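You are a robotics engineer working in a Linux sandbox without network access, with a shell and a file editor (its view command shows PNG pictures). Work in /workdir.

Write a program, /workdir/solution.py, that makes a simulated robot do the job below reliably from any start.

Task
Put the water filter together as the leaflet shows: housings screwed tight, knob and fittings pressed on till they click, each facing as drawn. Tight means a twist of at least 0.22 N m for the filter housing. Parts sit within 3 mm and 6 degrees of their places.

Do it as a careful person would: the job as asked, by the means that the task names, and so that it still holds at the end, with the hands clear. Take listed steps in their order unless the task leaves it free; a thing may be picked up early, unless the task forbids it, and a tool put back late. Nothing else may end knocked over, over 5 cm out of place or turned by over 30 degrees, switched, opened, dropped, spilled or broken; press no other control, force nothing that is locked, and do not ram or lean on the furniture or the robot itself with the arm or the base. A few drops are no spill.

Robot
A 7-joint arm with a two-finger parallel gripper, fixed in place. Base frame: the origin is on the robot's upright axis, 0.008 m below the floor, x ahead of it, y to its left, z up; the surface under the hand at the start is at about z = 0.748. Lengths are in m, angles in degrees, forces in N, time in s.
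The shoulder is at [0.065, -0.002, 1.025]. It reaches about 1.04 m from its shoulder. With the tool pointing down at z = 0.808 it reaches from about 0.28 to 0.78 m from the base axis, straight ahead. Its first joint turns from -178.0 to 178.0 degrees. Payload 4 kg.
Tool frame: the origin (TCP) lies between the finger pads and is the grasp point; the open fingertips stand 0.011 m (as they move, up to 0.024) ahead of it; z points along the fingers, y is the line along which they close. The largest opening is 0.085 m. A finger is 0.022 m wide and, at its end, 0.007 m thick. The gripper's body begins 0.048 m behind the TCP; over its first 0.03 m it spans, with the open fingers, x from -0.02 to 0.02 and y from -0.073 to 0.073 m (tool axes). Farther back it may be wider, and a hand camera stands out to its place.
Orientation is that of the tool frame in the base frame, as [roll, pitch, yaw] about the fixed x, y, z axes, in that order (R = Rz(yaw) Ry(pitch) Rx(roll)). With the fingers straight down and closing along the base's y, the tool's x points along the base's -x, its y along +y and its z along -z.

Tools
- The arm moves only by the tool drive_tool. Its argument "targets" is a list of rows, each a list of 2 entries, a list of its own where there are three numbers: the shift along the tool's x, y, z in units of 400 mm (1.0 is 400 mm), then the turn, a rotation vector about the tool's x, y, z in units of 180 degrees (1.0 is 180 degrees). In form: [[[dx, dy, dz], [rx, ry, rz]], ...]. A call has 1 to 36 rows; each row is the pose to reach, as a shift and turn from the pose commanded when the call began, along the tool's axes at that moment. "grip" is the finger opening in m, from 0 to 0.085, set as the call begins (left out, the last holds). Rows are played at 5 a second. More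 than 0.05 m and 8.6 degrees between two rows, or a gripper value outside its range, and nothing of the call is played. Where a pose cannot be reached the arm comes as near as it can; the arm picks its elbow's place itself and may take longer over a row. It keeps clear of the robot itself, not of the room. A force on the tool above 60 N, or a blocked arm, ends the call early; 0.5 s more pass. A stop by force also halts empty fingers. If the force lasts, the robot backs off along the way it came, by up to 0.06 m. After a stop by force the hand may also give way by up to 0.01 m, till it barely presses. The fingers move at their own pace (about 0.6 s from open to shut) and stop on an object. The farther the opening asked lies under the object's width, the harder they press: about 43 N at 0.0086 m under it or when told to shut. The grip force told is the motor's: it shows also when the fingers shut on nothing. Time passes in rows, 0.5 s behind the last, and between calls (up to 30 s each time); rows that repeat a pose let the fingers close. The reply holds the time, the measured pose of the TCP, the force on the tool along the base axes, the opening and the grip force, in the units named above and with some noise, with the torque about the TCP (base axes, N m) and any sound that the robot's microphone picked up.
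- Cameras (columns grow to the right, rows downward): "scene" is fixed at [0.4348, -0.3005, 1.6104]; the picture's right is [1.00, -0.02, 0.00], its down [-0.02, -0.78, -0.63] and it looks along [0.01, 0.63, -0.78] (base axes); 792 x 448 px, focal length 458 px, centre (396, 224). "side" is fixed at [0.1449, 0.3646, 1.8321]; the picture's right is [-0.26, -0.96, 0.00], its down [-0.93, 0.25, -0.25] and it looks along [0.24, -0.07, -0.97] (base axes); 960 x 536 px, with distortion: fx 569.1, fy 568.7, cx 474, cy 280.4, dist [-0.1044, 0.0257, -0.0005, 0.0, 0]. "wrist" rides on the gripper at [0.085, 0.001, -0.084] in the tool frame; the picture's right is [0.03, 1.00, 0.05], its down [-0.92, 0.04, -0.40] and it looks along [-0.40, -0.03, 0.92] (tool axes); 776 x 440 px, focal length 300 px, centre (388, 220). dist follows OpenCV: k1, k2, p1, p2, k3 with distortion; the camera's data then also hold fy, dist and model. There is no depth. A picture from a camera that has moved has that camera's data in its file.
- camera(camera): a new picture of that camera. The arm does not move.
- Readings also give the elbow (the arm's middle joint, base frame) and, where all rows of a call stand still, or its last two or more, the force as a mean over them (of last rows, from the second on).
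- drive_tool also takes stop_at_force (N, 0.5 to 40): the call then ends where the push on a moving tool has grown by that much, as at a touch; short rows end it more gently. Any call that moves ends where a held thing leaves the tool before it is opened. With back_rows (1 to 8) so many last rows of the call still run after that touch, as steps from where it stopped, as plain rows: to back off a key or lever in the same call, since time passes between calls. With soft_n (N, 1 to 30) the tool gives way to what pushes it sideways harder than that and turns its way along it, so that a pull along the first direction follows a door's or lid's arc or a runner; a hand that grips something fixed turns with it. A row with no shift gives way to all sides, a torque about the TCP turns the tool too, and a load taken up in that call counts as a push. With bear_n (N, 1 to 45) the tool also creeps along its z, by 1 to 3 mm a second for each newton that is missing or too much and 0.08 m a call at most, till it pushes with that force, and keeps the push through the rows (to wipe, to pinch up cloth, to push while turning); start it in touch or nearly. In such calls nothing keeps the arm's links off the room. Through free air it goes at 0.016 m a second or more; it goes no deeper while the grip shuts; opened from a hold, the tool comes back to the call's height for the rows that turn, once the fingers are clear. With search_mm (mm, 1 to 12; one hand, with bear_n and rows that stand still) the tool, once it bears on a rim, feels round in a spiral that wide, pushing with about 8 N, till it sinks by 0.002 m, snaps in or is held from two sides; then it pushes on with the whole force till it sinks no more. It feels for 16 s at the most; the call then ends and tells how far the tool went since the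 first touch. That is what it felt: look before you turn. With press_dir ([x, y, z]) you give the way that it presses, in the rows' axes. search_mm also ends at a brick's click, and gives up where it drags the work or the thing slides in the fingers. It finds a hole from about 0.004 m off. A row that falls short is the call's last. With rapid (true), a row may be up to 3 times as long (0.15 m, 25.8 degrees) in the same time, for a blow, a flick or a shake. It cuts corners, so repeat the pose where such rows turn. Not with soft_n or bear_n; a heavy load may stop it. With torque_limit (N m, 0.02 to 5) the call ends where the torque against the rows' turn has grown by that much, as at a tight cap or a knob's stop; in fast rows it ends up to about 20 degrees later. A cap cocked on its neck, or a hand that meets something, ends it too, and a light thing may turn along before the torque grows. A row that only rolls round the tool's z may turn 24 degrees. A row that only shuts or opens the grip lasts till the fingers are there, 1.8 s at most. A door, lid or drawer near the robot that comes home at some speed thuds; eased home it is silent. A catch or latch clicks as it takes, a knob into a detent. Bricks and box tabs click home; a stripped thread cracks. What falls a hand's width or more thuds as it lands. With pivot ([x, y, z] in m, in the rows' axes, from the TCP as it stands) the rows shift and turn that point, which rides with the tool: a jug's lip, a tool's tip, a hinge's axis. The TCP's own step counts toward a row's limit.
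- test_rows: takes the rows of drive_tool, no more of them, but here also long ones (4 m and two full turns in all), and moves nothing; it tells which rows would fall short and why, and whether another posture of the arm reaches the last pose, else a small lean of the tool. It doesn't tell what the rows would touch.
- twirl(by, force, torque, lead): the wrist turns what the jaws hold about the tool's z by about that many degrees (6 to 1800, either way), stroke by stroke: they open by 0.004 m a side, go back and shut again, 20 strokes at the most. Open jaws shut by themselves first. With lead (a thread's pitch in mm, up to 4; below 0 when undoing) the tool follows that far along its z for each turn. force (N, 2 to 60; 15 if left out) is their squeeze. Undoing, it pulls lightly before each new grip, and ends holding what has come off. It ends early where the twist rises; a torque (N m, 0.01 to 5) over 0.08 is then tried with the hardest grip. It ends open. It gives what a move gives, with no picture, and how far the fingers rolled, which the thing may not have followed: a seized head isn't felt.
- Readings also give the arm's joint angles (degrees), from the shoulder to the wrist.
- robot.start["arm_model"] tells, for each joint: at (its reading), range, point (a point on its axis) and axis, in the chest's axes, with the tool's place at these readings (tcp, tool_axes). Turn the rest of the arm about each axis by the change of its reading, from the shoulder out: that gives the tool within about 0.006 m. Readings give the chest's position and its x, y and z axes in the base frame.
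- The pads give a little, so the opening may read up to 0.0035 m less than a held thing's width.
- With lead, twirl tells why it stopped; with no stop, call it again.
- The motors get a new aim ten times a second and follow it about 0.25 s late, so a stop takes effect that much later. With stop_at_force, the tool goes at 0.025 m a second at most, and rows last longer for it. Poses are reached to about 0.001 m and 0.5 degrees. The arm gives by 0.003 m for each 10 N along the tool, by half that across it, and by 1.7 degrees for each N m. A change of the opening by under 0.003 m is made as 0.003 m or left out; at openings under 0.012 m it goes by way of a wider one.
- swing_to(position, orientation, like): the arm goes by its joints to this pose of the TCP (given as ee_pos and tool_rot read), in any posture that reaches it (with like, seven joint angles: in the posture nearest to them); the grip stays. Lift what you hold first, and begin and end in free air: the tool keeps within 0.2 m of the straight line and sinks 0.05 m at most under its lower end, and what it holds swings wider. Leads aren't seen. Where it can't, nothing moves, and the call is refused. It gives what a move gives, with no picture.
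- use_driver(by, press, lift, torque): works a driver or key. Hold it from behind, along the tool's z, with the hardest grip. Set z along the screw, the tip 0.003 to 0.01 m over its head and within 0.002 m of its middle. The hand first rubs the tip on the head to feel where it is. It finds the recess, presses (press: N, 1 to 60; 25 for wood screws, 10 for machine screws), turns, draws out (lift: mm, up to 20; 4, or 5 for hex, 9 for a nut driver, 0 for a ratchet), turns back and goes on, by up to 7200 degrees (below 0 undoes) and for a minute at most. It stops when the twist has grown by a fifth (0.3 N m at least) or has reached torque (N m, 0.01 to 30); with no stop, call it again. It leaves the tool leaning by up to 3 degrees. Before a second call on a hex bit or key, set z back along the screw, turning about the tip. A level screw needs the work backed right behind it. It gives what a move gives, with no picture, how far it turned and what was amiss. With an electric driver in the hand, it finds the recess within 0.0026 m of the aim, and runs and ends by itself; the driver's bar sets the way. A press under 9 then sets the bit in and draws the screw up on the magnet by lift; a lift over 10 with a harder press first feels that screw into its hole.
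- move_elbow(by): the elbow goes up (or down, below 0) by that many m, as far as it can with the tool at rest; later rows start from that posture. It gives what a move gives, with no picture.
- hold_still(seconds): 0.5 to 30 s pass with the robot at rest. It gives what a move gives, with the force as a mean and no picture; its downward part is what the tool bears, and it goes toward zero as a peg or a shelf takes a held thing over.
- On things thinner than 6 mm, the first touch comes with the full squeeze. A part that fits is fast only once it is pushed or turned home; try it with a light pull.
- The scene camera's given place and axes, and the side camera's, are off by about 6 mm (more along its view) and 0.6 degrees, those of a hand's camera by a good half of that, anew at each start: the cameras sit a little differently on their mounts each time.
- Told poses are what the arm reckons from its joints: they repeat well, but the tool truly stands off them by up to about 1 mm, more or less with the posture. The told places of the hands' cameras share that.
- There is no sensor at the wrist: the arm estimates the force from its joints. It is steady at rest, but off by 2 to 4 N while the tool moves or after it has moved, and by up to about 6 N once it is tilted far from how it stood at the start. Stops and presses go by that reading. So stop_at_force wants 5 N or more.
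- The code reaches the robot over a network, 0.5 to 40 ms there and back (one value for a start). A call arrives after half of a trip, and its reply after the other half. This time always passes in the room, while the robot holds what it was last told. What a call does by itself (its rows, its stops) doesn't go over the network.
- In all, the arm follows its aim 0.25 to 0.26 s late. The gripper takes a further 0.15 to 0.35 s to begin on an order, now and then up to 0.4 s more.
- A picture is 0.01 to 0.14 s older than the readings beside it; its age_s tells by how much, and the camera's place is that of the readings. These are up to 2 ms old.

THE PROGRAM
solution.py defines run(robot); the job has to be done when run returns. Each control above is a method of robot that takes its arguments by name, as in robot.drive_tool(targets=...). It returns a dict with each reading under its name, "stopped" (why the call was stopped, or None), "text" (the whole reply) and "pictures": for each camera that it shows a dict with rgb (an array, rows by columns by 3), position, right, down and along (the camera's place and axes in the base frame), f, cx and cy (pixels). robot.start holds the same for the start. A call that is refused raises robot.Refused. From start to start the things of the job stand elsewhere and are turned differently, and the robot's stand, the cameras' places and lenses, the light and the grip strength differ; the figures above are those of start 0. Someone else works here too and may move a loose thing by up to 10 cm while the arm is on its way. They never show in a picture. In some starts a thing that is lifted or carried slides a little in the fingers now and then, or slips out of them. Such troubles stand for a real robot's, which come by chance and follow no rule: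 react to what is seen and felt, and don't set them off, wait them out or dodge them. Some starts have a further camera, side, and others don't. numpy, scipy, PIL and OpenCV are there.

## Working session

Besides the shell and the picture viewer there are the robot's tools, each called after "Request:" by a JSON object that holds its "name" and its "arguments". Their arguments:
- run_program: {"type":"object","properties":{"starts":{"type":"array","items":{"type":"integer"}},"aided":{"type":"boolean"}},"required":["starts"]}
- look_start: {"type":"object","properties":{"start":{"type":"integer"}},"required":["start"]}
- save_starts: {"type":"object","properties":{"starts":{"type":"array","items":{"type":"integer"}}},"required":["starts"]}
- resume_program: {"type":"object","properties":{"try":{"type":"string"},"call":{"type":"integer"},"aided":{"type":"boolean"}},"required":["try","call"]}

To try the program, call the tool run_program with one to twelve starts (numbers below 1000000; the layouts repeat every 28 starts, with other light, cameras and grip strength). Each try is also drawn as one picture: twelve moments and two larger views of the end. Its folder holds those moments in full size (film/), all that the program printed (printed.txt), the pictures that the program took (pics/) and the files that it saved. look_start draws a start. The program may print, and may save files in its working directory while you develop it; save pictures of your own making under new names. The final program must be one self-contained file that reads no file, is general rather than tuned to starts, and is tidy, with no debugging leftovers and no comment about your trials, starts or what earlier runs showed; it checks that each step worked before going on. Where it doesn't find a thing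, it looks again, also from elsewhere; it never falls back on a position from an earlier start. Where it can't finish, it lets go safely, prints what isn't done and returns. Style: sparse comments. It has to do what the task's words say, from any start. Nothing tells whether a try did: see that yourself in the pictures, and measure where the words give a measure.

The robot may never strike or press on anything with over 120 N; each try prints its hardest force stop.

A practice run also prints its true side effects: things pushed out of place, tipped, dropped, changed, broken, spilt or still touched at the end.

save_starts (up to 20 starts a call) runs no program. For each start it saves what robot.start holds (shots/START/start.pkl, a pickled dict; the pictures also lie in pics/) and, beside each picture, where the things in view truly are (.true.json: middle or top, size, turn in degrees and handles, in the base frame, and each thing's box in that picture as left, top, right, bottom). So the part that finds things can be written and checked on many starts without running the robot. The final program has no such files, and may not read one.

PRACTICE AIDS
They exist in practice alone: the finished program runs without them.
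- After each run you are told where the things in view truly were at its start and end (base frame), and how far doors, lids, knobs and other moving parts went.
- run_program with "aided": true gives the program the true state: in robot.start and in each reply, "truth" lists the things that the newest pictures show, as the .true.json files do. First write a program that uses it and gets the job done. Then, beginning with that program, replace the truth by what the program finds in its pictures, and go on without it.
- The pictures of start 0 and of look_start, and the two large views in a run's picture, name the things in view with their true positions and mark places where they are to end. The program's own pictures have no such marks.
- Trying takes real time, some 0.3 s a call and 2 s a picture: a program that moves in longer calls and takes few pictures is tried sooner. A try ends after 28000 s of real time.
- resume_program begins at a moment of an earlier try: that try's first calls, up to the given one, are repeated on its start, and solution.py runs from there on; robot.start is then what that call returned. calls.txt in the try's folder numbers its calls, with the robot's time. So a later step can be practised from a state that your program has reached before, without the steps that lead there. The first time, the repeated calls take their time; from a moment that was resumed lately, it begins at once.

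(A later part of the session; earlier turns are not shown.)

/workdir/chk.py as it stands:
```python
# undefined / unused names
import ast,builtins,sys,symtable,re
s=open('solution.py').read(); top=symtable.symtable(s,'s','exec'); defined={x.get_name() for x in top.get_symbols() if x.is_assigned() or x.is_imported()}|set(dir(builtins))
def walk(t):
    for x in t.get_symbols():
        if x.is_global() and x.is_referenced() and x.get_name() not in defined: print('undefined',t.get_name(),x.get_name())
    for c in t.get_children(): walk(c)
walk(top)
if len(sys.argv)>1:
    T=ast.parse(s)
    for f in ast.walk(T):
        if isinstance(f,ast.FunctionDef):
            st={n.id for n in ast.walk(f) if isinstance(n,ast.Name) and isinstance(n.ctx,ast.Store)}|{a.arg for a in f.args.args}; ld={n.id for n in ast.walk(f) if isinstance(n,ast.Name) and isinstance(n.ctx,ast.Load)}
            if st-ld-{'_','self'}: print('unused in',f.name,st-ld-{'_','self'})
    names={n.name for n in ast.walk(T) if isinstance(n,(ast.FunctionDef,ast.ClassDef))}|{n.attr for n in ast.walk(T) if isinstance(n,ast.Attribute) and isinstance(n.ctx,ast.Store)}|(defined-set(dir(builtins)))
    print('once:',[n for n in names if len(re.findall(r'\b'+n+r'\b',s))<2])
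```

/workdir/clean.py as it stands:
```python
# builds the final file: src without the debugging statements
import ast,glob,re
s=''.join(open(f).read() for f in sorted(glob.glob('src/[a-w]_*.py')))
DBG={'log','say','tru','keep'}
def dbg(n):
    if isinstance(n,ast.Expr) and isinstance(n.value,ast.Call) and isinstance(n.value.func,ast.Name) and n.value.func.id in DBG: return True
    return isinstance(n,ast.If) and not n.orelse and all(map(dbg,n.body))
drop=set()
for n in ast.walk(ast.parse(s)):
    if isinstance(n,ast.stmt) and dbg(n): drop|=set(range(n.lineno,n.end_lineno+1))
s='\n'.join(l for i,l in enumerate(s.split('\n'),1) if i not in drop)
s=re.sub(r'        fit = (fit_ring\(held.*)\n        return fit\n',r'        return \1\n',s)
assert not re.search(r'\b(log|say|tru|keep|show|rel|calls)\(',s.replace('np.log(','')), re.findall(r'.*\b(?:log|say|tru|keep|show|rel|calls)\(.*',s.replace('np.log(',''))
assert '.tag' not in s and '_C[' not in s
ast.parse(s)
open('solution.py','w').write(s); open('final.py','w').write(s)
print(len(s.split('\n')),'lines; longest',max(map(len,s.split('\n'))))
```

```bash
cd /workdir && cat src/n_steps.py
```

```text
FREE_HEIGHT = 0.24
STROKE = 140
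PITCH = 0.0028
TIGHT = 0.42    # N m, with room for the error of the reading


class Job:
    def __init__(self, robot):
        self.robot = robot
        self.cell = Cell(robot)
        self.arm, self.kin = self.cell.arm, self.cell.arm.kin
        self.planner = Planner(self.cell)
        self.todo = list(STEPS)
        self.held = None        # in the tool's frame
        self.taken_from = None
        self.last_seen = None
        self.spin = 0.0

    def goal(self, step, z):
        """The TCP's pose that has the held part's foot at height z over its seat."""
        return self.planner.seat_pose(step, self.held, z, self.spin)

    def high_goal(self, step, z):
        return self.kin.within_reach(*self.goal(step, z), self.cell.base.world(step.at + UP * z))

    @property
    def carried(self):
        return self.held.carried_to(self.arm.p, self.arm.R)

    @property
    def foot_height(self):
        return self.cell.base.local(self.carried.p)[2]

    def next_step(self):
        """The leaflet leaves the order of the last fittings free, so one that is hemmed in can wait."""
        if self.todo[0].kind not in (ELBOW, GAUGE, SPOUT):
            return self.todo[0]
        return min(self.todo, key=lambda step: max(self.planner.direct(step).cost, 1.5))

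    def must(self, went_through, trouble):
        self.check_hold()
        if not went_through:
            say(self.arm, trouble)
            raise Mishap(trouble)

    def check_hold(self):
        if self.held and ("left the tool" in self.arm.reply["text"] or self.arm.width < 0.5 * self.held.width):
            self.last_seen = self.held.carried_to(*self.arm.last_hold).p
            say(self.arm, 'lost')
            self.let_go()
            raise Mishap("it slipped from the fingers")

    def rise(self, z, pivot=None):
        p, R = self.arm.aim_p, self.arm.aim_R
        lift = UP * max(0.0, z - p[2])
        return lift[2] < 0.002 or self.arm.line(*self.kin.within_reach(p + lift, R, (p if pivot is None else pivot) + lift))

    def sight(self, part, grasp, z, move, **options):
        """Brings the hand over a part, at height z, and finds the part anew from there."""
        p, R = grasp_pose(part, *grasp)
        above = np.r_[p[:2] - R[:2, 2] * (0.35 * (z - p[2]) + 0.02 * part.lying), z]
        self.must(move(*self.kin.within_reach(above, R, above), grip=part.opening, **options), "the way to it was blocked")
        view = self.cell.look()
        seen, quality = fit_part(part, [view], self.cell.blocking(part))
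        log('   look', view.tag, rel(seen, part), round(quality, 2))
        if quality < (0.3 if part.lying else 0.45):
            self.cell.phantoms.append(part)
            raise Mishap("it isn't where it was")
        return seen, view

    def fetch(self, plan):
        cell, arm = self.cell, self.arm
        cell.loose.remove(plan.found)
        self.last_seen = plan.part.middle
        grasp = (*plan.hand, *cell.ground(plan.part))
        self.planner.tried.append(grasp_pose(plan.part, *grasp))
        part, view = self.sight(plan.part, grasp, cell.table + FREE_HEIGHT, arm.travel)
        self.must(not cell.forget_moved([view], part.grip_point, 0.15), "a part beside it has moved")
        part, view = self.sight(part, grasp, part.skin[:, 2].max() + 0.04, arm.line, stop_at_force=14)
        if part.kind is GAUGE and not part.lying and not dial_in_front(part, [view]):
            cell.loose.append(part.spun(180))
            raise Mishap("it faces the other way")
        if part.kind is KNOB and not part.lying and bore_on_top(part, view):
            cell.loose.append(part.end_for_end())
            raise Mishap("it is upside down")
        self.must(self.close_on(part, *grasp_pose(part, *grasp)), "the grip missed it")
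        self.planner.tried.pop()
        self.held, self.taken_from = as_gripped(part, arm.p, arm.R), part
        keep('held', self.held); keep('part', part)
        way_out = part.R[:, 2] if part.R[2, 2] > 0.99 else UP
        self.must(arm.line(arm.aim_p + way_out * 0.022, step=0.006), "it didn't come up")

    def reach_down(self, p, R):
        arm = self.arm
        if not arm.line(p + UP * 0.025, R, stop_at_force=10):
            return False
        if arm.line(p, stop_at_force=8):
            return True
        say(arm, '   touch %.1f' % (1000 * (arm.p[2] - p[2])))
        short = arm.p[2] - p[2]
        arm.line(arm.p + UP * (0.0005 if short < 0.0025 else 0.004))
        return short < 0.0025

    def close_on(self, part, p, R):
        """Goes down to the grasp and shuts the fingers; says whether they hold the part."""
        arm = self.arm
        if part.kind is RING and hand_bottom(p, R, part.opening) < self.cell.ground(part)[0] + 0.0006:
            p = p - UP * 0.001      # a ring this low is only caught with the fingertips on the floor
        if not any(self.reach_down(p + R[:, 1] * aside, R) for aside in ((0, 0.003, -0.003) if part.lying else [0])):
            return False
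        arm.grip(0)
        say(arm, '   grip')
        caught = max(part.width - 0.0035, 0.6 * part.width) < arm.width < part.width + 0.0035
        if not caught:
            arm.grip(part.opening)
        return caught

    def lift_clear(self, least=0.0):
        """Lifts the held part over everything on the table; gives that height."""
        top = max(self.cell.cloud(with_base=True)[:, 2].max() + 0.02, least)
        self.must(self.rise(self.arm.p[2] + top - self.carried.skin[:, 2].min(), self.carried.p), "it was held back")
        return top

    def set_down(self, there):
        arm = self.arm
        p, R = tool_pose(self.held, there.p, there.R)
        lift = UP * (self.lift_clear() - there.skin[:, 2].min())
        self.must(arm.travel(*self.kin.within_reach(p + lift, R, there.p + lift)), "the way was blocked")
        if arm.line(p + UP * 0.025, R, stop_at_force=10):
            arm.line(p - UP * 0.002, R, step=0.003, stop_at_force=6)
        say(arm, '   set down %.1f' % (1000 * (arm.p[2] - p[2])))
        self.last_seen = there.middle
        self.let_go()

    def carry(self, step):
        cell, arm = self.cell, self.arm
        z = cell.base.local(UP * self.lift_clear(cell.base.world(UP * (step.mouth + 20))[2]))[2]
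        for _ in range(3):
            spin = self.planner.seating(step, self.held)[1]
            self.must(spin is not None, "there is no room for the hand")
            self.spin = spin
            p, R = self.high_goal(step, z)
            self.must(self.rise(p[2] - 0.01) and arm.travel(p, R), "the way to the base was blocked")
            if self.align(step, wide=True) < 12:
                break
        p, R = self.high_goal(step, z)
        move = arm.line if angle_between(arm.R, R) < 30 else arm.travel
        self.must(move(p, R), "the way to the base was blocked")

    def align(self, step, wide=False, in_doubt=False):
        """Finds the part in the fingers and the base in one picture; gives how far the aim has changed, in mm."""
        cell = self.cell
        before = cell.base.local(self.carried.p)
        view = cell.look()
        held, quality = fit_held(self.held, view, cell.blocking(self.carried, 0.04), cell.white, in_doubt)
        if quality > 0.3:
            self.held = held
        spread = (0.004, 0.004, 1.5) if wide else (5e-4, 5e-4, 0.01)
        if not cell.track_base([view], step.at, spread, [self.carried.hull], wide) and wide:
            self.rise(cell.table + 0.33, self.carried.p)
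            views = (cell.look_at(cell.base.p, turn, 0, 0.33) for turn in (-100, 0, 100))
            self.must(any(view and cell.track_base([view], step.at, spread, [self.carried.hull], True) for view in views),
                      "the base is out of sight")
        self.arm.settle()
        return np.linalg.norm(cell.base.local(self.held.carried_to(*view.hand[:2]).p) - before)

    def lower(self, step, offset):
        """Goes down till the part is in or touches; says whether it is in."""
        p, R = self.goal(step, min(self.foot_height + 2.5, step.mouth + 3))
        self.must(self.arm.line(p + offset, R), "it has jammed")
        p, R = self.goal(step, step.release - 1)
        self.arm.line(p + offset, R, step=0.004, stop_at_force=step.touch)
        say(self.arm, '   down %s %.1f' % ((offset[:2] * 1000).round(1), self.foot_height))
        self.check_hold()
        return self.foot_height < step.release + (24 if step.finish == "slide" else 4)

    def feel_rim(self, step):
        """Sets the part on the rim of its seat, which tells whether it has slid along the fingers."""
        arm = self.arm
        p, R = self.goal(step, self.foot_height + step.mouth - step.seat + 2)
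        beside = p + R[:, 1] * [0.0035, 0.0035, 0]
        self.must(arm.line(p, R, step=0.006) and arm.line(beside), "it has jammed")
        arm.line(beside - UP * 0.03, step=0.004, stop_at_force=step.touch)
        slid = self.foot_height - step.mouth + 1
        log('   rim', round(slid, 1))
        if slid > 2.5:
            self.held = self.held.at(self.held.world(-UP * slid), self.held.R)

    def seat(self, step):
        arm = self.arm
        for radius, count in ((0, 1), (0.0007, 6), (0.0014, 10), (0.0022, 14)):
            for _ in range(3 if self.foot_height > step.mouth - 4 else 0):
                self.must(arm.line(*self.goal(step, step.mouth + 7), step=0.015, dwell=1), "it met something on its way down")
                if self.align(step, in_doubt=radius > 0.001) < 1.2:
                    break
            if any(self.lower(step, heading(360 * k / count) * radius) for k in range(count)):
                return
        if step.kind not in (RING, *CARTRIDGES):
            self.feel_rim(step)
        raise Mishap("it doesn't go on")

    def slide_down(self, step):
        """A cartridge can hang on its tube by its upper cap. It slides home once nothing pushes it sideways."""
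        arm, cell, held = self.arm, self.cell, self.held
        hanging, p, R = self.carried, arm.p, arm.aim_R
        home = hanging.at(cell.base.world(step.at + UP * step.seat), hanging.R)
        self.let_go()
        for attempt in range(8 if hanging.p[2] > home.p[2] + 0.008 else 0):
            view = cell.look()
            down, up = (fit_part(part, [view], cell.blocking(part) + [cell.base], (2, 1.5))[1] for part in (home, hanging))
            log('   slide', view.tag, round(down, 2), round(up, 2))
            if down > up:
                return
            self.must(arm.line(p, R, stop_at_force=8), "the fingers met something")
            arm.grip(0)
            aside = p + heading(135 * attempt) * 0.0005
            arm.line(aside + UP * 0.004)
            arm.line(aside - UP * 0.02, step=0.004, stop_at_force=step.touch + 2 * attempt)
            self.held = held
            self.let_go()

    def square_up(self):
        """Looks at a fitting as it stands free in its port, and turns it till it faces as drawn."""
        arm, cell, held = self.arm, self.cell, self.held
        for _ in range(3):
            part, p, R = self.carried, arm.p, arm.aim_R
            self.let_go()
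            seen, quality = fit_part(part.at(part.p, cell.base.R), [cell.look()], cell.blocking(part) + [cell.base])
            self.must(arm.line(p, R, stop_at_force=10), "the fingers met something")
            arm.grip(0)
            self.held = held
            error = wrap(bearing(cell.base.R[:, 0]) - bearing(seen.R[:, 0]))
            log('   square', round(error, 1), round(quality, 2))
            if abs(error) < 1.5 or quality < 0.4:
                return
            arm.line(part.p + rot_z(error) @ (p - part.p), rot_z(error) @ R)

    def push(self, force, travel):
        """Pushes down by steps, up to that force or travel; says whether something clicked."""
        arm = self.arm
        clicks, lowest = arm.clicks, arm.p[2] - travel
        while arm.clicks == clicks and arm.force[2] < force and arm.p[2] > lowest:
            if not arm.line(arm.aim_p - UP * 0.0025, step=0.002):
                break
        say(arm, '   push %.1f' % (1000 * (lowest + travel - arm.p[2])))
        arm.line(np.r_[arm.aim_p[:2], arm.p[2]], step=0.005)
        return arm.clicks > clicks

    def press_on(self, step, spot, R, run_up):
        """Pushes on a spot of a part with the lowest edge of the shut fingers."""
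        arm = self.arm
        edge = R @ [-0.0105 * np.sign(R[2, 0]) * (abs(R[2, 0]) > 0.07), 0, fingertip_reach(0)]
        near = spot - edge + UP * 0.008
        opening = arm.width
        if not (arm.travel(near - R[:, 2] * run_up, R) and arm.line(near, step=0.02)):
            return False
        arm.grip(0)
        arm.settle()
        arm.line(near - UP * 0.014, R, step=0.003, stop_at_force=6)
        say(arm, '   on top')
        clicked = self.push(50, 0.016 if step.kind is SPOUT else 0.006)
        arm.line(near)
        arm.grip(opening)
        arm.line(near - R[:, 2] * run_up)
        return clicked

    def press_home(self, step, clicks):
        """Pushes it in by the grip, and from above if the grip slips first."""
        base = self.cell.base
        if step.kind is ELBOW:
            self.square_up()
        if self.arm.clicks == clicks:
            self.push(46, 0.004)
        part = self.carried
        self.let_go()
        if self.arm.clicks == clicks:
            if step.kind is SPOUT:
                self.rise(self.cell.table + FREE_HEIGHT)
                self.press_on(step, base.world(step.at + UP * (step.release + 53)), base.R @ tool_down(0, 36), 0.16)
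            else:
                top = base.world(step.at + UP * (step.release + part.local(part.skin)[:, 2].max()))
                self.press_on(step, top, self.arm.aim_R, 0.04)
        if self.arm.clicks == clicks:
            raise Failure(f"the {step.kind.name} didn't click")

    def screw_tight(self, step):
        """Turns the housing in strokes with a grip that slips before the base would turn."""
        arm = self.arm
        width, self.held = arm.width, None
        p = np.r_[self.cell.base.world(step.at)[:2], arm.p[2]]
        outwards = self.kin.azimuth(p)
        turned = 0.0
        arm.grip(width + 0.012)
        for _ in range(30):
            if not arm.line(p, tool_down(outwards + STROKE / 2), dwell=1):
                break
            arm.grip(width - 0.002)
            say(arm, '   stroke')
            sink = UP * (0.001 + PITCH * STROKE / 360)
            free = arm.line(p - sink, tool_down(outwards - STROKE / 2), torque_limit=0.3)
            stroke = STROKE / 2 - arm.wrist_turn(arm.p, arm.R)
            turned, p = turned + stroke, p - UP * PITCH * stroke / 360
            say(arm, '     %d T %.2f' % (turned, arm.twist))
            arm.grip(width + 0.012)
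            if turned > (1200 if free else 600) and self.stands_twist(p, outwards, width):
                self.rise(arm.p[2] + 0.05)
                return
        raise Failure("a housing doesn't come tight")

    def stands_twist(self, p, outwards, width):
        """Tries the housing in small steps with the hardest grip, reading the twist at rest."""
        arm = self.arm
        arm.line(p, tool_down(outwards + 20))
        arm.line(p, tool_down(outwards + 10), dwell=2)
        idle = arm.twist
        arm.grip(0)
        for _ in range(12):
            arm.line(p, rot_z(-1) @ arm.aim_R, dwell=2)
            twist = arm.twist - idle
            log('    twist %.2f' % twist)
            if twist > TIGHT:
                break
        arm.grip(width + 0.012)
        return twist > TIGHT

    def let_go(self):
        part, self.held = self.held, None
        self.arm.grip(part.width + 0.009)
        if part.lying and part.kind is SPOUT:
            self.arm.line(self.arm.aim_p - self.arm.aim_R[:, 2] * 0.06, step=0.015)     # out from under its neck
        self.rise(self.arm.p[2] + 0.05)

    def seat_ring(self, seated):
        """A ring that has caught on its socket is levelled on the rim, then pushed down beside it."""
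        arm, cell = self.arm, self.cell
        for attempt in range(5):
            arm.grip(0.085)
            view = cell.look()
            arm.line(arm.aim_p, rot_z(-np.copysign(60, arm.q[6])) @ arm.aim_R)
            redness, ring = ring_on_socket(seated, Finder([view, cell.look()], cell.white, seated.scale), cell.base)
            log('   ring', view.tag, rel(ring, seated)); tru(cell, seated)
            self.must(redness > 0.6, "it missed its socket")
            if ring is seated:
                return
            outwards = self.kin.azimuth(seated.p)
            R = tool_down(outwards + wrap(bearing(ring.R[:, 2]) + 90 + (0, 0, 35, -35, 90)[attempt] - outwards, 180))
            p = seated.p + UP * fingertip_reach(0.045)
            arm.travel(p + UP * 0.05, R, grip=0.039 * seated.scale)
            arm.settle()
            arm.line(p + UP * 0.028, R)
            for opening, height in ((0.039 * seated.scale, 0.013), (0.0457 * seated.scale + 0.002, 0.005)):
                arm.line(arm.aim_p + UP * 0.002)
                arm.grip(opening)
                arm.line(p + UP * height, R, step=0.004, stop_at_force=14)
                say(arm, '   ring push %.1f' % (1000 * (arm.p[2] - p[2])))
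            arm.line(p + UP * 0.06)
        raise Mishap("it is caught on its socket")

    def sits(self, step, placed, views):
        cell = self.cell
        cell.track_base(views, step.at, (0.002, 0.002, 1.0), [cell.on_base(placed).hull], len(views) > 1)
        part = cell.on_base(placed)
        seen, quality = fit_edges(lambda x: part.at(part.p + x[:3], rotvec(x[3:]) @ part.R),
                                  [5e-4, 5e-4, 0.003, 0.01, 0.01, 1e-6 if part.kind.is_round else 0.06],
                                  views, others=cell.blocking(part) + [cell.base])
        log('   check', views[0].tag, rel(seen, part), round(quality, 2)); tru(cell, part)
        if part.kind in CARTRIDGES:
            quality = min(quality, fit_part(Part(TUBE, part.p, part.R, part.scale), views, [part], (2, 1.5))[1])
            log('   tube', round(quality, 2))
        return quality > 0.42 and np.linalg.norm(seen.p - part.p) < 0.003 and angle_between(seen.R, part.R) < 6

    def inspect(self, step):
        """Checks that the part sits in its place, from several sides if one picture leaves doubt."""
        cell = self.cell
        placed = Part(step.kind, (step.at + UP * step.seat) * cell.base.scale / 1000, np.eye(3), cell.base.scale)
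        self.last_seen = cell.base.world(step.at)
        if step.kind is RING:
            self.seat_ring(cell.on_base(placed))
        elif not self.sits(step, placed, [cell.look()]):
            self.stand_back()
            if not self.sits(step, placed, cell.scan(self.last_seen + UP * 0.04).views):
                self.must(step.finish in ("screw", "click"), "it isn't in its place")
                print(f"The {step.kind.name} is fast, but the pictures don't show it true in its place.")
        cell.fitted.append(placed)
        self.last_seen = None

    def stand_back(self):
        self.rise(self.cell.table + 0.27)
        self.arm.grip(0.085)

    def boards(self, sides):
        return [rot_z(side) @ self.cell.base.p * [1.15, 1.15, 1] + UP * 0.03 for side in sides]

    def search(self, kind, everywhere):
        """Looks for the parts that aren't where they were: near there first, then all over the table."""
        cell, table = self.cell, self.boards((-38, 0, 38))
        if self.last_seen is not None and len(cell.loose) < len(self.todo):
            self.stand_back()
            cell.survey([np.r_[self.last_seen[:2], cell.table + 0.02]] + table * everywhere, self.todo,
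                        0.28 if everywhere else 0.18, strays=True)
        for twist in (-45, 0, -20):
            if any(part.kind is kind for part in cell.loose):
                return
            self.stand_back()
            cell.survey(table, self.todo, 0.28, twist, strays=True)
            if twist == 0:
                cell.phantoms.clear()
        if not any(part.kind is kind for part in cell.loose):
            raise Failure(f"the {kind.name} wasn't found")

    def attempt(self, step, number):
        """Says whether the part is in its place, and not just better placed for the next grasp."""
        if self.held and self.held.lying:
            self.set_down(self.taken_from)
        if not self.held:
            self.search(step.kind, everywhere=number % 4 == 3)
            for ring in self.planner.candidates(step) if step.kind is RING else []:
                if np.linalg.norm((self.cell.base.local(ring.p) - step.at)[:2]) < 4:
                    self.cell.loose.remove(ring)
                    self.cell.look_at(ring.p, 0, 0, 0.12)
                    return True
            self.rise(self.cell.table + FREE_HEIGHT)
            plan = self.planner.choose(step)
            self.fetch(plan)
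            if isinstance(plan.target, Part):
                self.set_down(plan.target)
                return False
        step = step.for_grip(self.held)
        self.carry(step)
        clicks = self.arm.clicks
        self.seat(step)
        if step.finish == "stand":
            self.cell.loose.append(self.planner.stood_up(step, self.spin))
            self.last_seen = self.carried.p
            self.let_go()
            return False
        if step.finish == "click":
            self.press_home(step, clicks)
        elif step.finish == "slide":
            self.slide_down(step)
        elif step.finish == "screw":
            self.screw_tight(step)
        else:
            self.let_go()
        return True

    def assemble(self, step):
        for number in range(20):
            try:
                if self.attempt(step, number):
                    return self.inspect(step)
            except Mishap as trouble:
                log('  MISHAP', trouble, _C[0])
                print(f"{step.kind.name}: {trouble}")
        raise Failure(f"the {step.kind.name} couldn't be put on")

    def begin(self):
        cell = self.cell
        cell.find_base()
        self.stand_back()
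        for sides, twist in (((-30, 30), 0), ((36, -36), -45)):
            if len(cell.loose) < len(self.todo):
                cell.survey(self.boards(sides), self.todo, twist=twist)

    def run(self):
        try:
            self.begin()
            while self.todo:
                step = self.next_step()
                log(step.kind.name, self.arm.reply['t'], 'call', calls(self))
                self.assemble(step)
                self.todo.remove(step)
            print("The water filter is put together.")
        except Failure as trouble:
            print(f"Stopped: {trouble}. Not done: {', '.join(step.kind.name for step in self.todo)}.")
            if self.held:
                with suppress(Mishap):
                    self.set_down(self.taken_from)
        self.rise(self.cell.table + 0.3)


def run(robot):
    Job(robot).run()
```

```bash
cd /workdir && cat src/m_job.py src/m_planner.py
```

```text
WORK_RADIUS = 0.5


class Failure(Exception):
    """The job can't go on."""


class Mishap(Exception):
    """This attempt at a step went wrong."""


class Cell:
    """The arm, its camera and what is known of the things on the table."""

    def __init__(self, robot):
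        self.robot = robot
        self.arm = arm = Arm(robot)
        self.mount = np.zeros(6)
        self.first_view = View(robot.start["pictures"]["wrist"], self.mount, (arm.p, arm.R, arm.width))
        self.eye_in_tool = (self.first_view.eye - arm.p) @ arm.R
        self.gaze_in_tool = self.first_view.axes[:, 2] @ arm.R
        self.table = 0.745
        self.base = None
        self.white = np.ones(3)
        self.loose = []
        self.phantoms = []  # parts that weren't there on a closer look
        self.fitted = []    # in the base's frame
        self.holders = np.zeros((0, 3))     # points on the boards' rails and pegs

    def on_base(self, part):
        return part.carried_to(self.base.p, self.base.R)

    @property
    def mounted(self):
        return [self.on_base(part) for part in self.fitted]

    @property
    def levels(self):
        """The heights of the table, the boards and the base's plate."""
        return self.table + np.array([0, BOARD_TOP, PLATE_TOP]) * self.base.scale / 1000

    def ground(self, part):
        """The level that a part is on, and the holders' points round it."""
        floor = self.levels[self.levels < part.skin[:, 2].min() + 0.004].max(initial=self.table)
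        return floor, self.holders[np.linalg.norm(self.holders - part.middle, axis=1) < 0.1]

    def cloud(self, without=None, with_base=False):
        base = [surface_points(self.base), self.base.world(PLATE_POINTS)] if with_base else [self.base.p]
        return np.vstack([part.skin for part in self.loose + self.mounted if part is not without] + base)

    def blocking(self, body, within=0.15):
        """What may stand between the camera and this body."""
        return [part.hull for part in self.loose + self.mounted
                if part is not body and part.kind is not RING and np.linalg.norm(part.p - body.p) < within]

    def overhang(self, point):
        """How far a point is outside the work area, beyond which there may be walls."""
        off = np.zeros(3) if self.base is None else (point - self.base.p) * [1, 1, 0]
        return off * (1 - WORK_RADIUS / max(np.linalg.norm(off), WORK_RADIUS))

    def look(self):
        arm = self.arm
        return View(self.robot.camera(camera="wrist")["pictures"]["wrist"], self.mount, (arm.p, arm.R, arm.width))

    def look_at(self, target, turn, lean, height):
        """A picture of target with the TCP that high over the table; turn counts from straight outwards."""
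        kin = self.arm.kin
        outwards = kin.azimuth(target)
        for tip in (0, 8, 16, 24, 32, 40):
            R = rotvec(heading(outwards - 90) * np.radians(tip)) @ tool_down(outwards + turn, lean)
            gaze, offset = R @ self.gaze_in_tool, R @ self.eye_in_tool
            p = target + gaze * (self.table + height + offset[2] - target[2]) / gaze[2] - offset
            p = p - max(self.overhang(p + offset), self.overhang(p - 0.31 * R[:, 2]), key=np.linalg.norm)
            if kin.posture(p, R) is not None:
                self.arm.travel(p, R)
                return self.look()
        return None

    def find_base(self):
        fixed = [View(picture) for name, picture in self.robot.start["pictures"].items() if name != "wrist"]
        hints = sorted(filter(None, (spot_base(v, self.table) for v in fixed + [self.first_view])), key=first, reverse=True)
        places = [hint[1].p for hint in hints] + [heading(a) * 0.58 + UP * self.table for a in (45, 10, 80, -25, 115)]
        for place in places:
            view = self.look_at(place, 140, 0, 0.25)
            found = view and spot_base(view, self.table)
            if not found:
                continue
            middle = found[1].world([0, -15, 35])
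            views = [view] + [self.look_at(middle, *pose) for pose in
                              ((150, 20, 0.2), (70, -10, 0.18), (-10, 0, 0.18), (-90, 15, 0.19), (-150, -12, 0.18))]
            base, quality = calibrate([v for v in views if v], found[1], self.mount)
            log('base', base.p.round(4), round(bearing(base.R[:, 0]), 2), round(base.scale, 4), round(quality, 2), (self.mount * 1000).round(1))
            if quality > 0.6:
                self.base, self.table, self.white = base, base.p[2], plate_colour([v for v in views if v], base)
                return
            self.mount[:] = 0
        raise Failure("the filter base wasn't found")

    def track_base(self, views, pivot, spread, carried, search=False):
        """Keeps the base's place up to date; says whether it was seen."""
        def fit(guess):
            hiding = [part.carried_to(guess.p, guess.R).hull for part in self.fitted if part.kind is not RING] + carried
            return fit_edges(lambda x: guess.turned(rot_z(x[2]), guess.world(pivot), [x[0], x[1], 0]), spread, views,
                             (5, 3, 2, 1.5), hiding)

        base = Part(BASE, self.base.p, self.base.R, self.base.scale)
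        fits = [fit(base)]
        if search and fits[0][1] < 0.7:
            poses = [(rot_z(turn) @ base.R, self.table) for turn in range(-45, 46, 3)]
            fits += [fit(guess) for guess in Finder(views, self.white, base.scale).find(BASE, poses, base.p, 0.14, tries=5)[:3]]
        seen, quality = max(fits, key=lambda each: each[1])
        log('   base', views[0].tag, (1000 * (seen.world(pivot) - base.world(pivot)))[:2].round(1), round(bearing(seen.R[:, 0]) - bearing(base.R[:, 0]), 1), round(quality, 2), self.arm.q[[2, 6]])
        if quality > 0.5:
            self.base = self.base.at(seen.p, seen.R)
        return quality > 0.5

    def scan(self, centre, twist=0):
        views = [self.look_at(centre, turn + twist, lean, 0.27) for turn, lean in ((-90, -5), (0, -18), (80, -5), (140, 0))]
        return Finder([view for view in views if view], self.white, self.base.scale)

    def clear_spot(self):
        """The barest patch of table behind the base."""
        finder, patch = self.scan(self.base.world([0, 160, 0])), grid(0.07, 0.003)
        spots = [self.base.world([x, y, 0]) for x in range(-80, 81, 20) for y in (150, 170)]
        log('   clutter', np.round([finder.clutter(spot + patch) for spot in spots], 3))
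        return min(spots, key=lambda spot: finder.clutter(spot + patch) + 0.2 * np.linalg.norm(spot - self.base.p))

    def forget_moved(self, views, centre, radius):
        """Strikes off the parts near centre that aren't where they were; says whether there were any."""
        def is_gone(part):
            others = self.blocking(part)
            sight = [len(match_edges(view, part, 1, others)[0]) / (len(part.outline(view)[0]) + 10) for view in views]
            return sum(sight) > 0.6 and fit_part(part, views, others)[1] < 0.3

        gone = [part for part in self.loose if np.linalg.norm((part.p - centre)[:2]) < radius and is_gone(part)]
        if gone: log('   gone', [(part.kind.name, show(part)) for part in gone])
        self.loose = [part for part in self.loose if part not in gone]
        return bool(gone)

    def note_part(self, part, finder, on_holder):
        if part.kind is GAUGE and not dial_in_front(part, finder.views):
            part = part.spun(180)
        if part.lying:
            gripped = np.abs(part.local(part.skin)[:, 2] - part.ways_to_take()[0][1].grip.point[2]) < 14
            gap = min(part.skin[gripped, 2].min() - self.levels, key=abs)
            part = part.at(part.p - UP * gap * (gap < 0.003 and abs(part.R[2, 2]) < 0.09), part.R)
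        if on_holder and part.kind is RING:
            rails = find_rails(part, finder)
            log('     rails', rel(rails, part))
            part = part.spun(bearing(rails.R[:, 0]) - bearing(part.R[:, 0]))
            self.holders = np.vstack([self.holders, rails.world(RAIL_POINTS)])
        elif on_holder and (part.kind.collar or part.kind is TUBE):
            self.holders = np.vstack([self.holders, part.world(circle(part.kind.collar or 5, 12, 12))])
        log('    ', show(part))
        self.loose.append(part)

    @property
    def footprint(self):
        return [(self.base.world([x, 0, 0]), 0.09) for x in (-85, 0, 85)]

    def on_boards(self, kind, finder, centre, radius, taken):
        poses = standing_poses(kind, self.base.world(UP * (BOARD_TOP + kind.rest))[2])
        return finder.find(kind, poses, centre, radius, taken + self.footprint)[:5]

    def astray(self, step, finder, centre, radius, taken):
        """Candidates for a part that stands or lies anywhere, its seat included."""
        base, kind = self.base, step.kind
        in_seat = [pose for z in np.arange(step.seat, step.mouth + 1, 3) for pose in standing_poses(kind, base.world(UP * z)[2])]
        parts = finder.find(kind, in_seat, base.world(step.at), 0.006)
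        taken = taken + [(port, 0.018 if kind.colour == "blue" else 0.012) for port in base.world(PORTS)]
        if not kind.collar:
            parts += finder.find(kind, [pose for z in self.levels for pose in standing_poses(kind, z)], centre, radius, taken)[:4]
        for left_out in (taken, taken + self.footprint) if kind.rolls else []:
            parts += finder.find_fallen(kind, self.levels, centre, radius, left_out)
        return parts

    def trust(self, part):
        """The base's ports and grey edges can pass for a stray part, and so can whatever did before."""
        middle = self.base.local(part.middle)
        in_plate = (np.abs(middle) < (132, 64, PLATE_TOP)).all()
        is_port = part.kind.colour == "blue" and middle[2] < PORT_TOP and np.linalg.norm((PORTS - middle)[:, :2], axis=1).min() < 12
        in_housing = any(other.kind is HOUSING and part.overlaps(other) for other in self.mounted)
        if in_plate or is_port or in_housing or np.linalg.norm(self.overhang(part.middle)) > 0.04:
            return 0.0
        at_base = part.lying and part.kind.colour in COLOURLESS and (np.abs(middle[:2]) < (145, 75)).all()
        letdowns = sum((other.kind, other.lying) == (part.kind, part.lying) and np.linalg.norm(other.middle - part.middle) < 0.04
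                       for other in self.phantoms)
        return (0.4 if at_base else 1) * 0.6 ** letdowns

    def survey(self, centres, steps, radius=0.24, twist=0, strays=False):
        """Looks round these places for the parts that the steps still lack."""
        finders = [(self.scan(centre, twist), centre) for centre in centres]
        for finder, centre in finders:
            self.forget_moved(finder.views, centre, 0.16)
        for kind in SEARCH_ORDER:
            its_steps = [step for step in steps if step.kind is kind]
            wanted = len(its_steps) - sum(part.kind is kind for part in self.loose)
            if wanted <= 0:
                continue
            hits, taken = [], [(part.p, part.radius + 0.003) for part in self.loose + self.mounted if not part.lying]
            for finder, centre in finders:
                found = self.on_boards(kind, finder, centre, radius, taken)
                found += self.astray(its_steps[0], finder, centre, radius, taken) if strays else []
                for score, part in (finder.refine(part, self.blocking(part)) for part in found):
                    hits.append((score * self.trust(part), part, finder))
            log(' ', kind.name, sorted([round(float(hit[0]), 2) for hit in hits])[::-1][:wanted + 2], finders[-1][0].views[-1].tag)
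            for score, part, finder in sorted(hits, key=first, reverse=True):
                if wanted and score > (0.17 if part.lying or kind in (TUBE, ELBOW, GAUGE) else 0.12) and not any(part.overlaps(other) for other in self.loose):
                    self.note_part(part, finder, not strays)
                    wanted -= 1


@dataclass(eq=False)
class Step:
    """Heights are those of the part's foot, in the base's mm."""
    kind: Kind
    at: np.ndarray
    mouth: float            # where it meets what takes it
    release: float          # how far down the hand brings it
    seat: float
    finish: str = "set"
    lean: float = 0.0       # the hand's best lean
    leeway: float = 14.0    # and how readily it is given up
    touch: float = 5.0      # N that count as a stop on the way in
    tilt: float = 0.0

    def for_grip(self, held):
        """A ring goes on aslant, with its far side hooked over the rim, as the finger inside it stops on the rim."""
        if held.lying and not self.kind.is_round:
            return replace(self, finish="stand", release=self.seat + 4)
        if self.kind is not RING:
            return self
        fingertip = [(x, 0, fingertip_reach(held.width)) for x in (-0.011, 0.011)]
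        under = np.clip(2.4 - held.local(fingertip)[:, 2].min(), 3.5, 10)
        release = SOCKET_TOP - 3.75 + under / 2
        return replace(self, tilt=np.degrees((under + 1.8) / 50.5), release=release, mouth=release + 5)


STEPS = ([Step(RING, at, SOCKET_TOP + 3, SOCKET_TOP - 2, PLATE_TOP, leeway=5) for at in SOCKETS]
         + [Step(TUBE, at, 41.5, 27.7, 27.7) for at in SOCKETS]
         + [Step(kind, at, 141.5, 27.7, 27.7, "slide", touch=9) for kind, at in zip(CARTRIDGES, SOCKETS)]
         + [Step(HOUSING, at, SOCKET_TOP, 40, 31.4, "screw", leeway=2) for at in SOCKETS]
         + [Step(CORE, PORTS[2], PORT_TOP, 29.5, 29.5),
            Step(KNOB, PORTS[2], 68, 58, 56.5, "click"),
            Step(ELBOW, PORTS[0], PORT_TOP, 31, 29.5, "click", lean=24, leeway=8),
            Step(GAUGE, PORTS[1], PORT_TOP, 31, 29.5, "click", lean=8),
            Step(SPOUT, PORTS[3], PORT_TOP, 31, 29.5, "click")])


@dataclass
class Plan:
    cost: float = np.inf
    found: Part = None      # the part as it is listed
    part: Part = None       # the same, spun and with the grip to use
    hand: tuple = ()        # yaw, lean, roll
    target: object = None   # the spin to seat it with, or the part as it is to be laid aside


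class Planner:
    """Chooses grasps that serve both to take a part and to put it where it goes."""

    def __init__(self, cell):
        self.cell, self.kin = cell, cell.arm.kin
        self.tried = []     # grasps that came to nothing
        self.retakes = {}

    def seat_pose(self, step, held, z, spin):
        base = self.cell.base
        return tool_pose(held, base.world(step.at + UP * z), base.R @ rot_z(spin) @ rotvec([np.radians(step.tilt), 0, 0]))

    def roomiest(self, options, width, cloud, floor):
        """Of the options (cost, p, R, label), the one within reach that leaves the hand most room: (cost, label)."""
        best = np.inf, None
        for cost, p, R, label in sorted(options, key=first):
            if cost >= best[0]:
                break
            if R[2, 2] > -0.5 or hand_bottom(p, R, width) < floor - 0.001:
                continue
            tcp, *others = (np.linalg.norm(self.cell.overhang(p + R @ at)) for at in ((0, 0, 0), (0, 0, -0.38), (0.09, 0, -0.1)))
            if max(others) > tcp + 0.02:
                continue
            near = cloud[np.linalg.norm((cloud - p + 0.1 * R[:, 2])[:, :2], axis=1) < 0.22]
            gap = min(clearance(p + UP * z, R, width, near) for z in (0, 0.05))
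            cost += 8 * ramp(gap, 0.014, 0) ** 2
            q = self.kin.posture(p + UP * 0.025, R) if gap > 0.0005 and cost < best[0] else None
            if q is not None and self.kin.posture(p, R) is not None:
                cost += 0.3 * ramp(abs(q[6]), 60, 160) + 0.7 * bool(q[2]) + ramp(q[3], 30, 8) + 1.5 * ramp(abs(q[4]), 60, 100)
                best = min(best, (cost, label), key=first)
        return best

    def stood_up(self, step, spin):
        base = self.cell.base
        return Part(step.kind, base.world(step.at + UP * (step.seat + 1.5)), base.R @ rot_z(spin), base.scale)

    def retaking(self, step):
        """A fallen fitting is first stood up in its port. For each way it can face there, the cost to take it again."""
        key = step.kind, len(self.cell.fitted)
        if key not in self.retakes:
            parts = {spin: self.stood_up(step, spin) for spin in range(0, 360, 10)}
            self.retakes[key] = {spin: self.to_seat(step, part, Plan()).cost / 5 for spin, part in parts.items()
                                 if not any(other.hull.contains(part.skin, 4).any() for other in self.cell.mounted)}
        return self.retakes[key]

    def seating(self, step, held, found=None):
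        """The (cost, spin) to seat a part with."""
        cell, options = self.cell, []
        spins = dict.fromkeys(range(0, 360, 10), 0) if step.kind.is_round else self.retaking(step) if held.lying else {0: 0}
        step = step.for_grip(held)
        for spin, cost in spins.items():
            p, R = self.seat_pose(step, held, step.release, spin)
            cost += 0.3 * (1 + R[:, 0] @ cell.base.R[:, 1])
            options.append((cost + 2 * (step.finish == "screw" and abs(cell.arm.wrist_turn(p, R)) > 90), p, R, spin))
        return self.roomiest(options, held.width + 0.008, cell.cloud(found), cell.levels[2])

    def grip_cost(self, part, p, R):
        """A shallow bite, a holder close by and an earlier miss count against a grasp."""
        x, _, z = (part.grip_point - p) @ R
        bite = min(fingertip_reach(part.width) - z, 0.011 - abs(x))
        if bite < 0.0003:
            return np.inf
        gap = np.linalg.norm(self.cell.holders - part.grip_point, axis=1).min(initial=1) if part.kind is RING else 1
        misses = sum(ramp(np.linalg.norm(p - at), 0.014, 0.007) * ramp(angle_between(R, rot), 45, 10) for at, rot in self.tried)
        return 10 * ramp(bite, min(part.grip.depth, 6) / 1000, 0) ** 2 + ramp(gap, 0.011, 0.004) + misses ** 2

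    def cheapest(self, found, ways, leans, placing, best):
        """ways and leans are lists of (cost, choice); placing(part, held) gives the (cost, target) of what follows."""
        cell = self.cell
        cloud, ground = cell.cloud(found, with_base=True), cell.ground(ways[0][1])
        choices = [(way_cost + lean_cost + 0.3 * rank, part, (yaw, lean, roll)) for way_cost, part in ways
                   for lean_cost, lean in leans for rank, (yaw, roll) in enumerate(part.grip.hands)]
        for cost, part, hand in sorted(choices, key=first):
            if cost >= best.cost:
                break
            grasps = [(spun, *grasp_pose(spun, *hand, *ground))
                      for spun in map(part.spun, range(0, 360, 10) if part.kind.is_round else [0])]
            options = [(self.grip_cost(spun, p, R), p, R, spun) for spun, p, R in grasps]
            options = [option for option in options if cost + option[0] < best.cost]
            taking, part = self.roomiest(options, part.opening, cloud, ground[0])
            if cost + taking < best.cost:
                putting, target = placing(part, as_gripped(part, *grasp_pose(part, *hand, *ground)))
                if cost + taking + putting < best.cost:
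                    best = Plan(cost + taking + putting, found, part, hand, target)
        return best

    def to_seat(self, step, found, best, as_it_lies=None):
        leans = [(abs(lean - 48) / 14 if found.lying else abs(lean - step.lean) / step.leeway, lean) for lean in range(-56, 57, 8)]
        return self.cheapest(found, (as_it_lies or found).ways_to_take(), leans, lambda _, held: self.seating(step, held, found), best)

    def to_spot(self, step, found, best, spot):
        """Moves a part that is awkward to take to a clear spot, turned so that it can be taken from there."""
        cell = self.cell

        def move(turn):
            return turn, found.middle, np.r_[(spot - found.middle)[:2], cell.table - found.turned(turn, found.middle).skin[:, 2].min()]

        def placing(part, held):
            laid = [(cost, part.turned(*motion)) for cost, motion in moves]
            options = [(cost, *tool_pose(held, there.p, there.R), there) for cost, there in laid]
            return self.roomiest(options, part.opening, cell.cloud(found, with_base=True), cell.table)

        turns = [rot_z(yaw) for yaw in range(0, 360, 15)]
        later = np.array([self.to_seat(step, found, Plan(20.0), found.turned(*move(turn @ found.laid_flat()))).cost for turn in turns])
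        later += 0.08 * (np.roll(later, 1) + np.roll(later, -1))
        log('   later', np.round(later).astype(int))
        upside_down = found.R[2, 2] < -0.9
        tips = [(0, found.laid_flat() @ turn) for turn in turns] if upside_down else [(0, found.laid_flat()), (1, np.eye(3))]
        moves = [(cost + extra, move(turn @ tip)) for cost, turn in zip(later, turns) if cost < 20 for extra, tip in tips]
        leans = [(1.5 + abs(lean) / 20, lean + upright) for lean in range(-48, 49, 12) for upright in ((90, -90) if found.lying else [0])]
        return self.cheapest(found, found.ways_to_shift(), leans, placing, best)

    def candidates(self, step):
        return sorted((part for part in self.cell.loose if part.kind is step.kind), key=lambda part: np.linalg.norm(part.p))

    def direct(self, step):
        plan = Plan()
        for found in self.candidates(step):
            plan = self.to_seat(step, found, plan)
        return plan

    def choose(self, step):
        plan = self.direct(step)
        log('   direct', round(plan.cost, 2))
        if plan.part is None or (plan.part.lying and plan.cost > 7):
            spot = self.cell.clear_spot()
            for found in self.candidates(step):
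                plan = self.to_spot(step, found, plan, spot)
        if plan.part is None:
            self.cell.phantoms += self.candidates(step)
            self.cell.loose = [part for part in self.cell.loose if part.kind is not step.kind]
            raise Mishap("it can't be gripped where it is")
        log('   plan', round(plan.cost, 2), plan.hand, plan.part.grip.point, int(wrap(bearing(plan.part.R[:,0])-bearing(plan.found.R[:,0]))), show(plan.part), show(plan.target) if isinstance(plan.target, Part) else plan.target)
        return plan
```

```bash
cd /workdir && python rp.py 046 2>&1 | grep -E "1022|1025|1027" | cut -c1-1200
```

```text
## 046_start1022 ring@60 !slipped from fingers 73 [0.61 t12 0,0,-10] p p; ring@121 w4.1; tube@189 d4; cart@219 d5; cart@250 d5; core@503 v [7.29 t76 78.6533314937021,-90,0 aside] [4.96 t87 0,32,0]; knob@585 v v d5 top; gaug@693 v [6.25 t103 -67.84021236187554,102,0 aside] [2.1 t90 -90,48,0] !faces other way 786 [14.13 t1 -90,-8,12]; spou@816 v d14 top; elbo@916 v [5.25 t89 97.0600207597311,-90,0 aside] [5.01 t89 129.3678191769291,90,0 aside] !grip missed 1030 [1.37 t96 180,48,0] !grip missed 1089 !can't be gripped where is 1112 [13.7 t95 -162.3987684382867,114,0 aside] !isn't where was 1170 [1.09 t89 180,48,0] !grip missed 1197 [8.2 t0 180,-36,0 aside] !isn't where was 1259 [5.71 t70 90,48,0] !doesn't go on 1457 [5.49 t78 85.60173094291481,78,0 aside] !grip missed 1493 [3.28 t88 180,48,0] !grip missed 1518 [0.9 t94 180,48,0] !grip missed 1579 !can't be gripped where is 1602 [17.29 t93 21.088277424953134,-114,0 aside] !isn't where was 1660 [4.99 t92 180,40,0] !grip missed 1687 !grip missed 1740 [6.95 t83 90.0655963808756,78,0 aside] [4.75 t90 -81.51723760922559,90,0 aside] [4.95 t87 -116.54258125285881,90,0 aside] [2.44 t89 -83,48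,0] d36 !hose elbow couldn't be put on 2028!
## 046_start1025 tube@176 gone:black c !a part beside has moved 180; cart@212 d4; cart@239 v d4; core@580 v !can't be gripped where is 615 !can't be gripped where is 670 !can't be gripped where is 828 !can't be gripped where is 883 !can't be gripped where is 1008 !can't be gripped where is 1063 !can't be gripped where is 1221 !can't be gripped where is 1276 !can't be gripped where is 1401 !can't be gripped where is 1456 !can't be gripped where is 1614 !can't be gripped where is 1669 !can't be gripped where is 1794 !can't be gripped where is 1849 !can't be gripped where is 2007 !can't be gripped where is 2062 !can't be gripped where is 2187 !can't be gripped where is 2242 !can't be gripped where is 2400 !valve core couldn't be put on 2400!; gaug@2400 v [8.79 t85 78.27266815885693,102,0 aside] !isn't where was 2460 [6.53 t95 180,56,0] !isn't where was 2497 [10.45 t0 -90,0,-12] !isn't where was 2534 [2.17 t85 0,48,0] !grip missed 2574 [10.32 t88 46.921365090841334,42,0 aside] !isn't where was 2619 [12.52 t97 156.00343784223503,102,0 aside] !isn't where was 2667 [2.28 t65 -90,24,0] !isn't where was 2791 [6.47 t93 -179.98595251408136,90,0 aside] !isn't where was 2838 [7.48 t100 0,56,0] 
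## 046_start1027 ring@60 v p p p p; ring@137 [4.08 t11 0,8,0]; tube@160 !isn't where was 163 gone:black c,core tu !isn't where was 177 [3.55 t94 90.64483273458335,-90,0 aside] gone:white c [6.54 t89 89.43051221108945,-102,0 aside] !grip missed 278 [5.99 t90 90.59924399697762,90,0 aside] !isn't where was 306 [2.98 t91 89.9948975966834,-90,0 aside] !isn't where was 334 [4.77 t92 90.39199466343194,102,0 aside] [3.88 t96 0,48,0] !grip missed 426 [8.79 t90 89.99848960226295,90,0 aside] !grip missed 461 [0.42 t89 0,48,0]; tube@501 [1.75 t78 0,56,0] !isn't where was 504 [9.16 t90 90.37651627734152,90,0 aside] !grip missed 543 !can't be gripped where is 567 [2.71 t91 0,56,0]; tube@639 !can't be gripped where is 652 [7.78 t85 89.88294345187384,-90,0 aside] !isn't where was 700 [4.06 t90 0,56,0] !grip missed 727 !isn't where was 775 [3.51 t90 0,32,0] !grip missed 799 [3.43 t87 81.74436918779058,90,0 aside] !grip missed 830 [2.98 t90 0,40,0] !grip missed 857 [8.08 t94 0,56,0] gone:orange  !a part beside has moved 916 [1.01 t90 0,48,0] !grip missed 940 gone:orange  [1.15 t90 0,48,0] !grip missed 961 [1.92 t90 0,48,0] !grip missed 980 [3.92 t88 81.59546786793307,-90,0 aside] !isn't where was 10
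```

```bash
cd /workdir && cp -r src src_v39 && python clean.py && python chk.py 1; wc -l solution.py; awk 'length>130' solution.py | wc -l; ls; ls runs 2>/dev/null | tail -8
```

```text
1902 lines; longest 159
unused in contains {'margin'}
once: []
1901 solution.py
12
chk.py
clean.py
dev.py
e1.py
e10.py
e11.py
e12.py
e13.py
e2.py
e3.py
e4.py
e5.py
e6.py
e7.py
e8.py
e9.py
ed.py
final.py
fz.py
fz2.py
h1.py
h2.py
lg.sh
lg2.sh
loc.py
m.py
mk.sh
mkstate.py
one.py
pics
rep.py
rp.py
rs.py
rs2.py
runs
sec.sh
shots
sl.sh
solution.py
src
src_v19
src_v29
src_v38
src_v39
start0
t1.py
t10.py
t11.py
t12.py
t13.py
t14.py
t15.py
t16.py
t17.py
t18.py
t19.py
t2.py
t20.py
t21.py
t22.py
t23.py
t24.py
t25.py
t26.py
t27.py
t28.py
t29.py
t29.sh
t3.py
t30.py
t31.py
t32.py
t33.py
t34.py
t35.py
t36.py
t37.py
t4.py
t5.py
t6.py
t7.py
t8.py
t9.py
tr.py
u.py
v
vb.py
z.py
044_start1019
045_start1019
046_start1022
046_start1023
046_start1024
046_start1025
046_start1026
046_start1027
```

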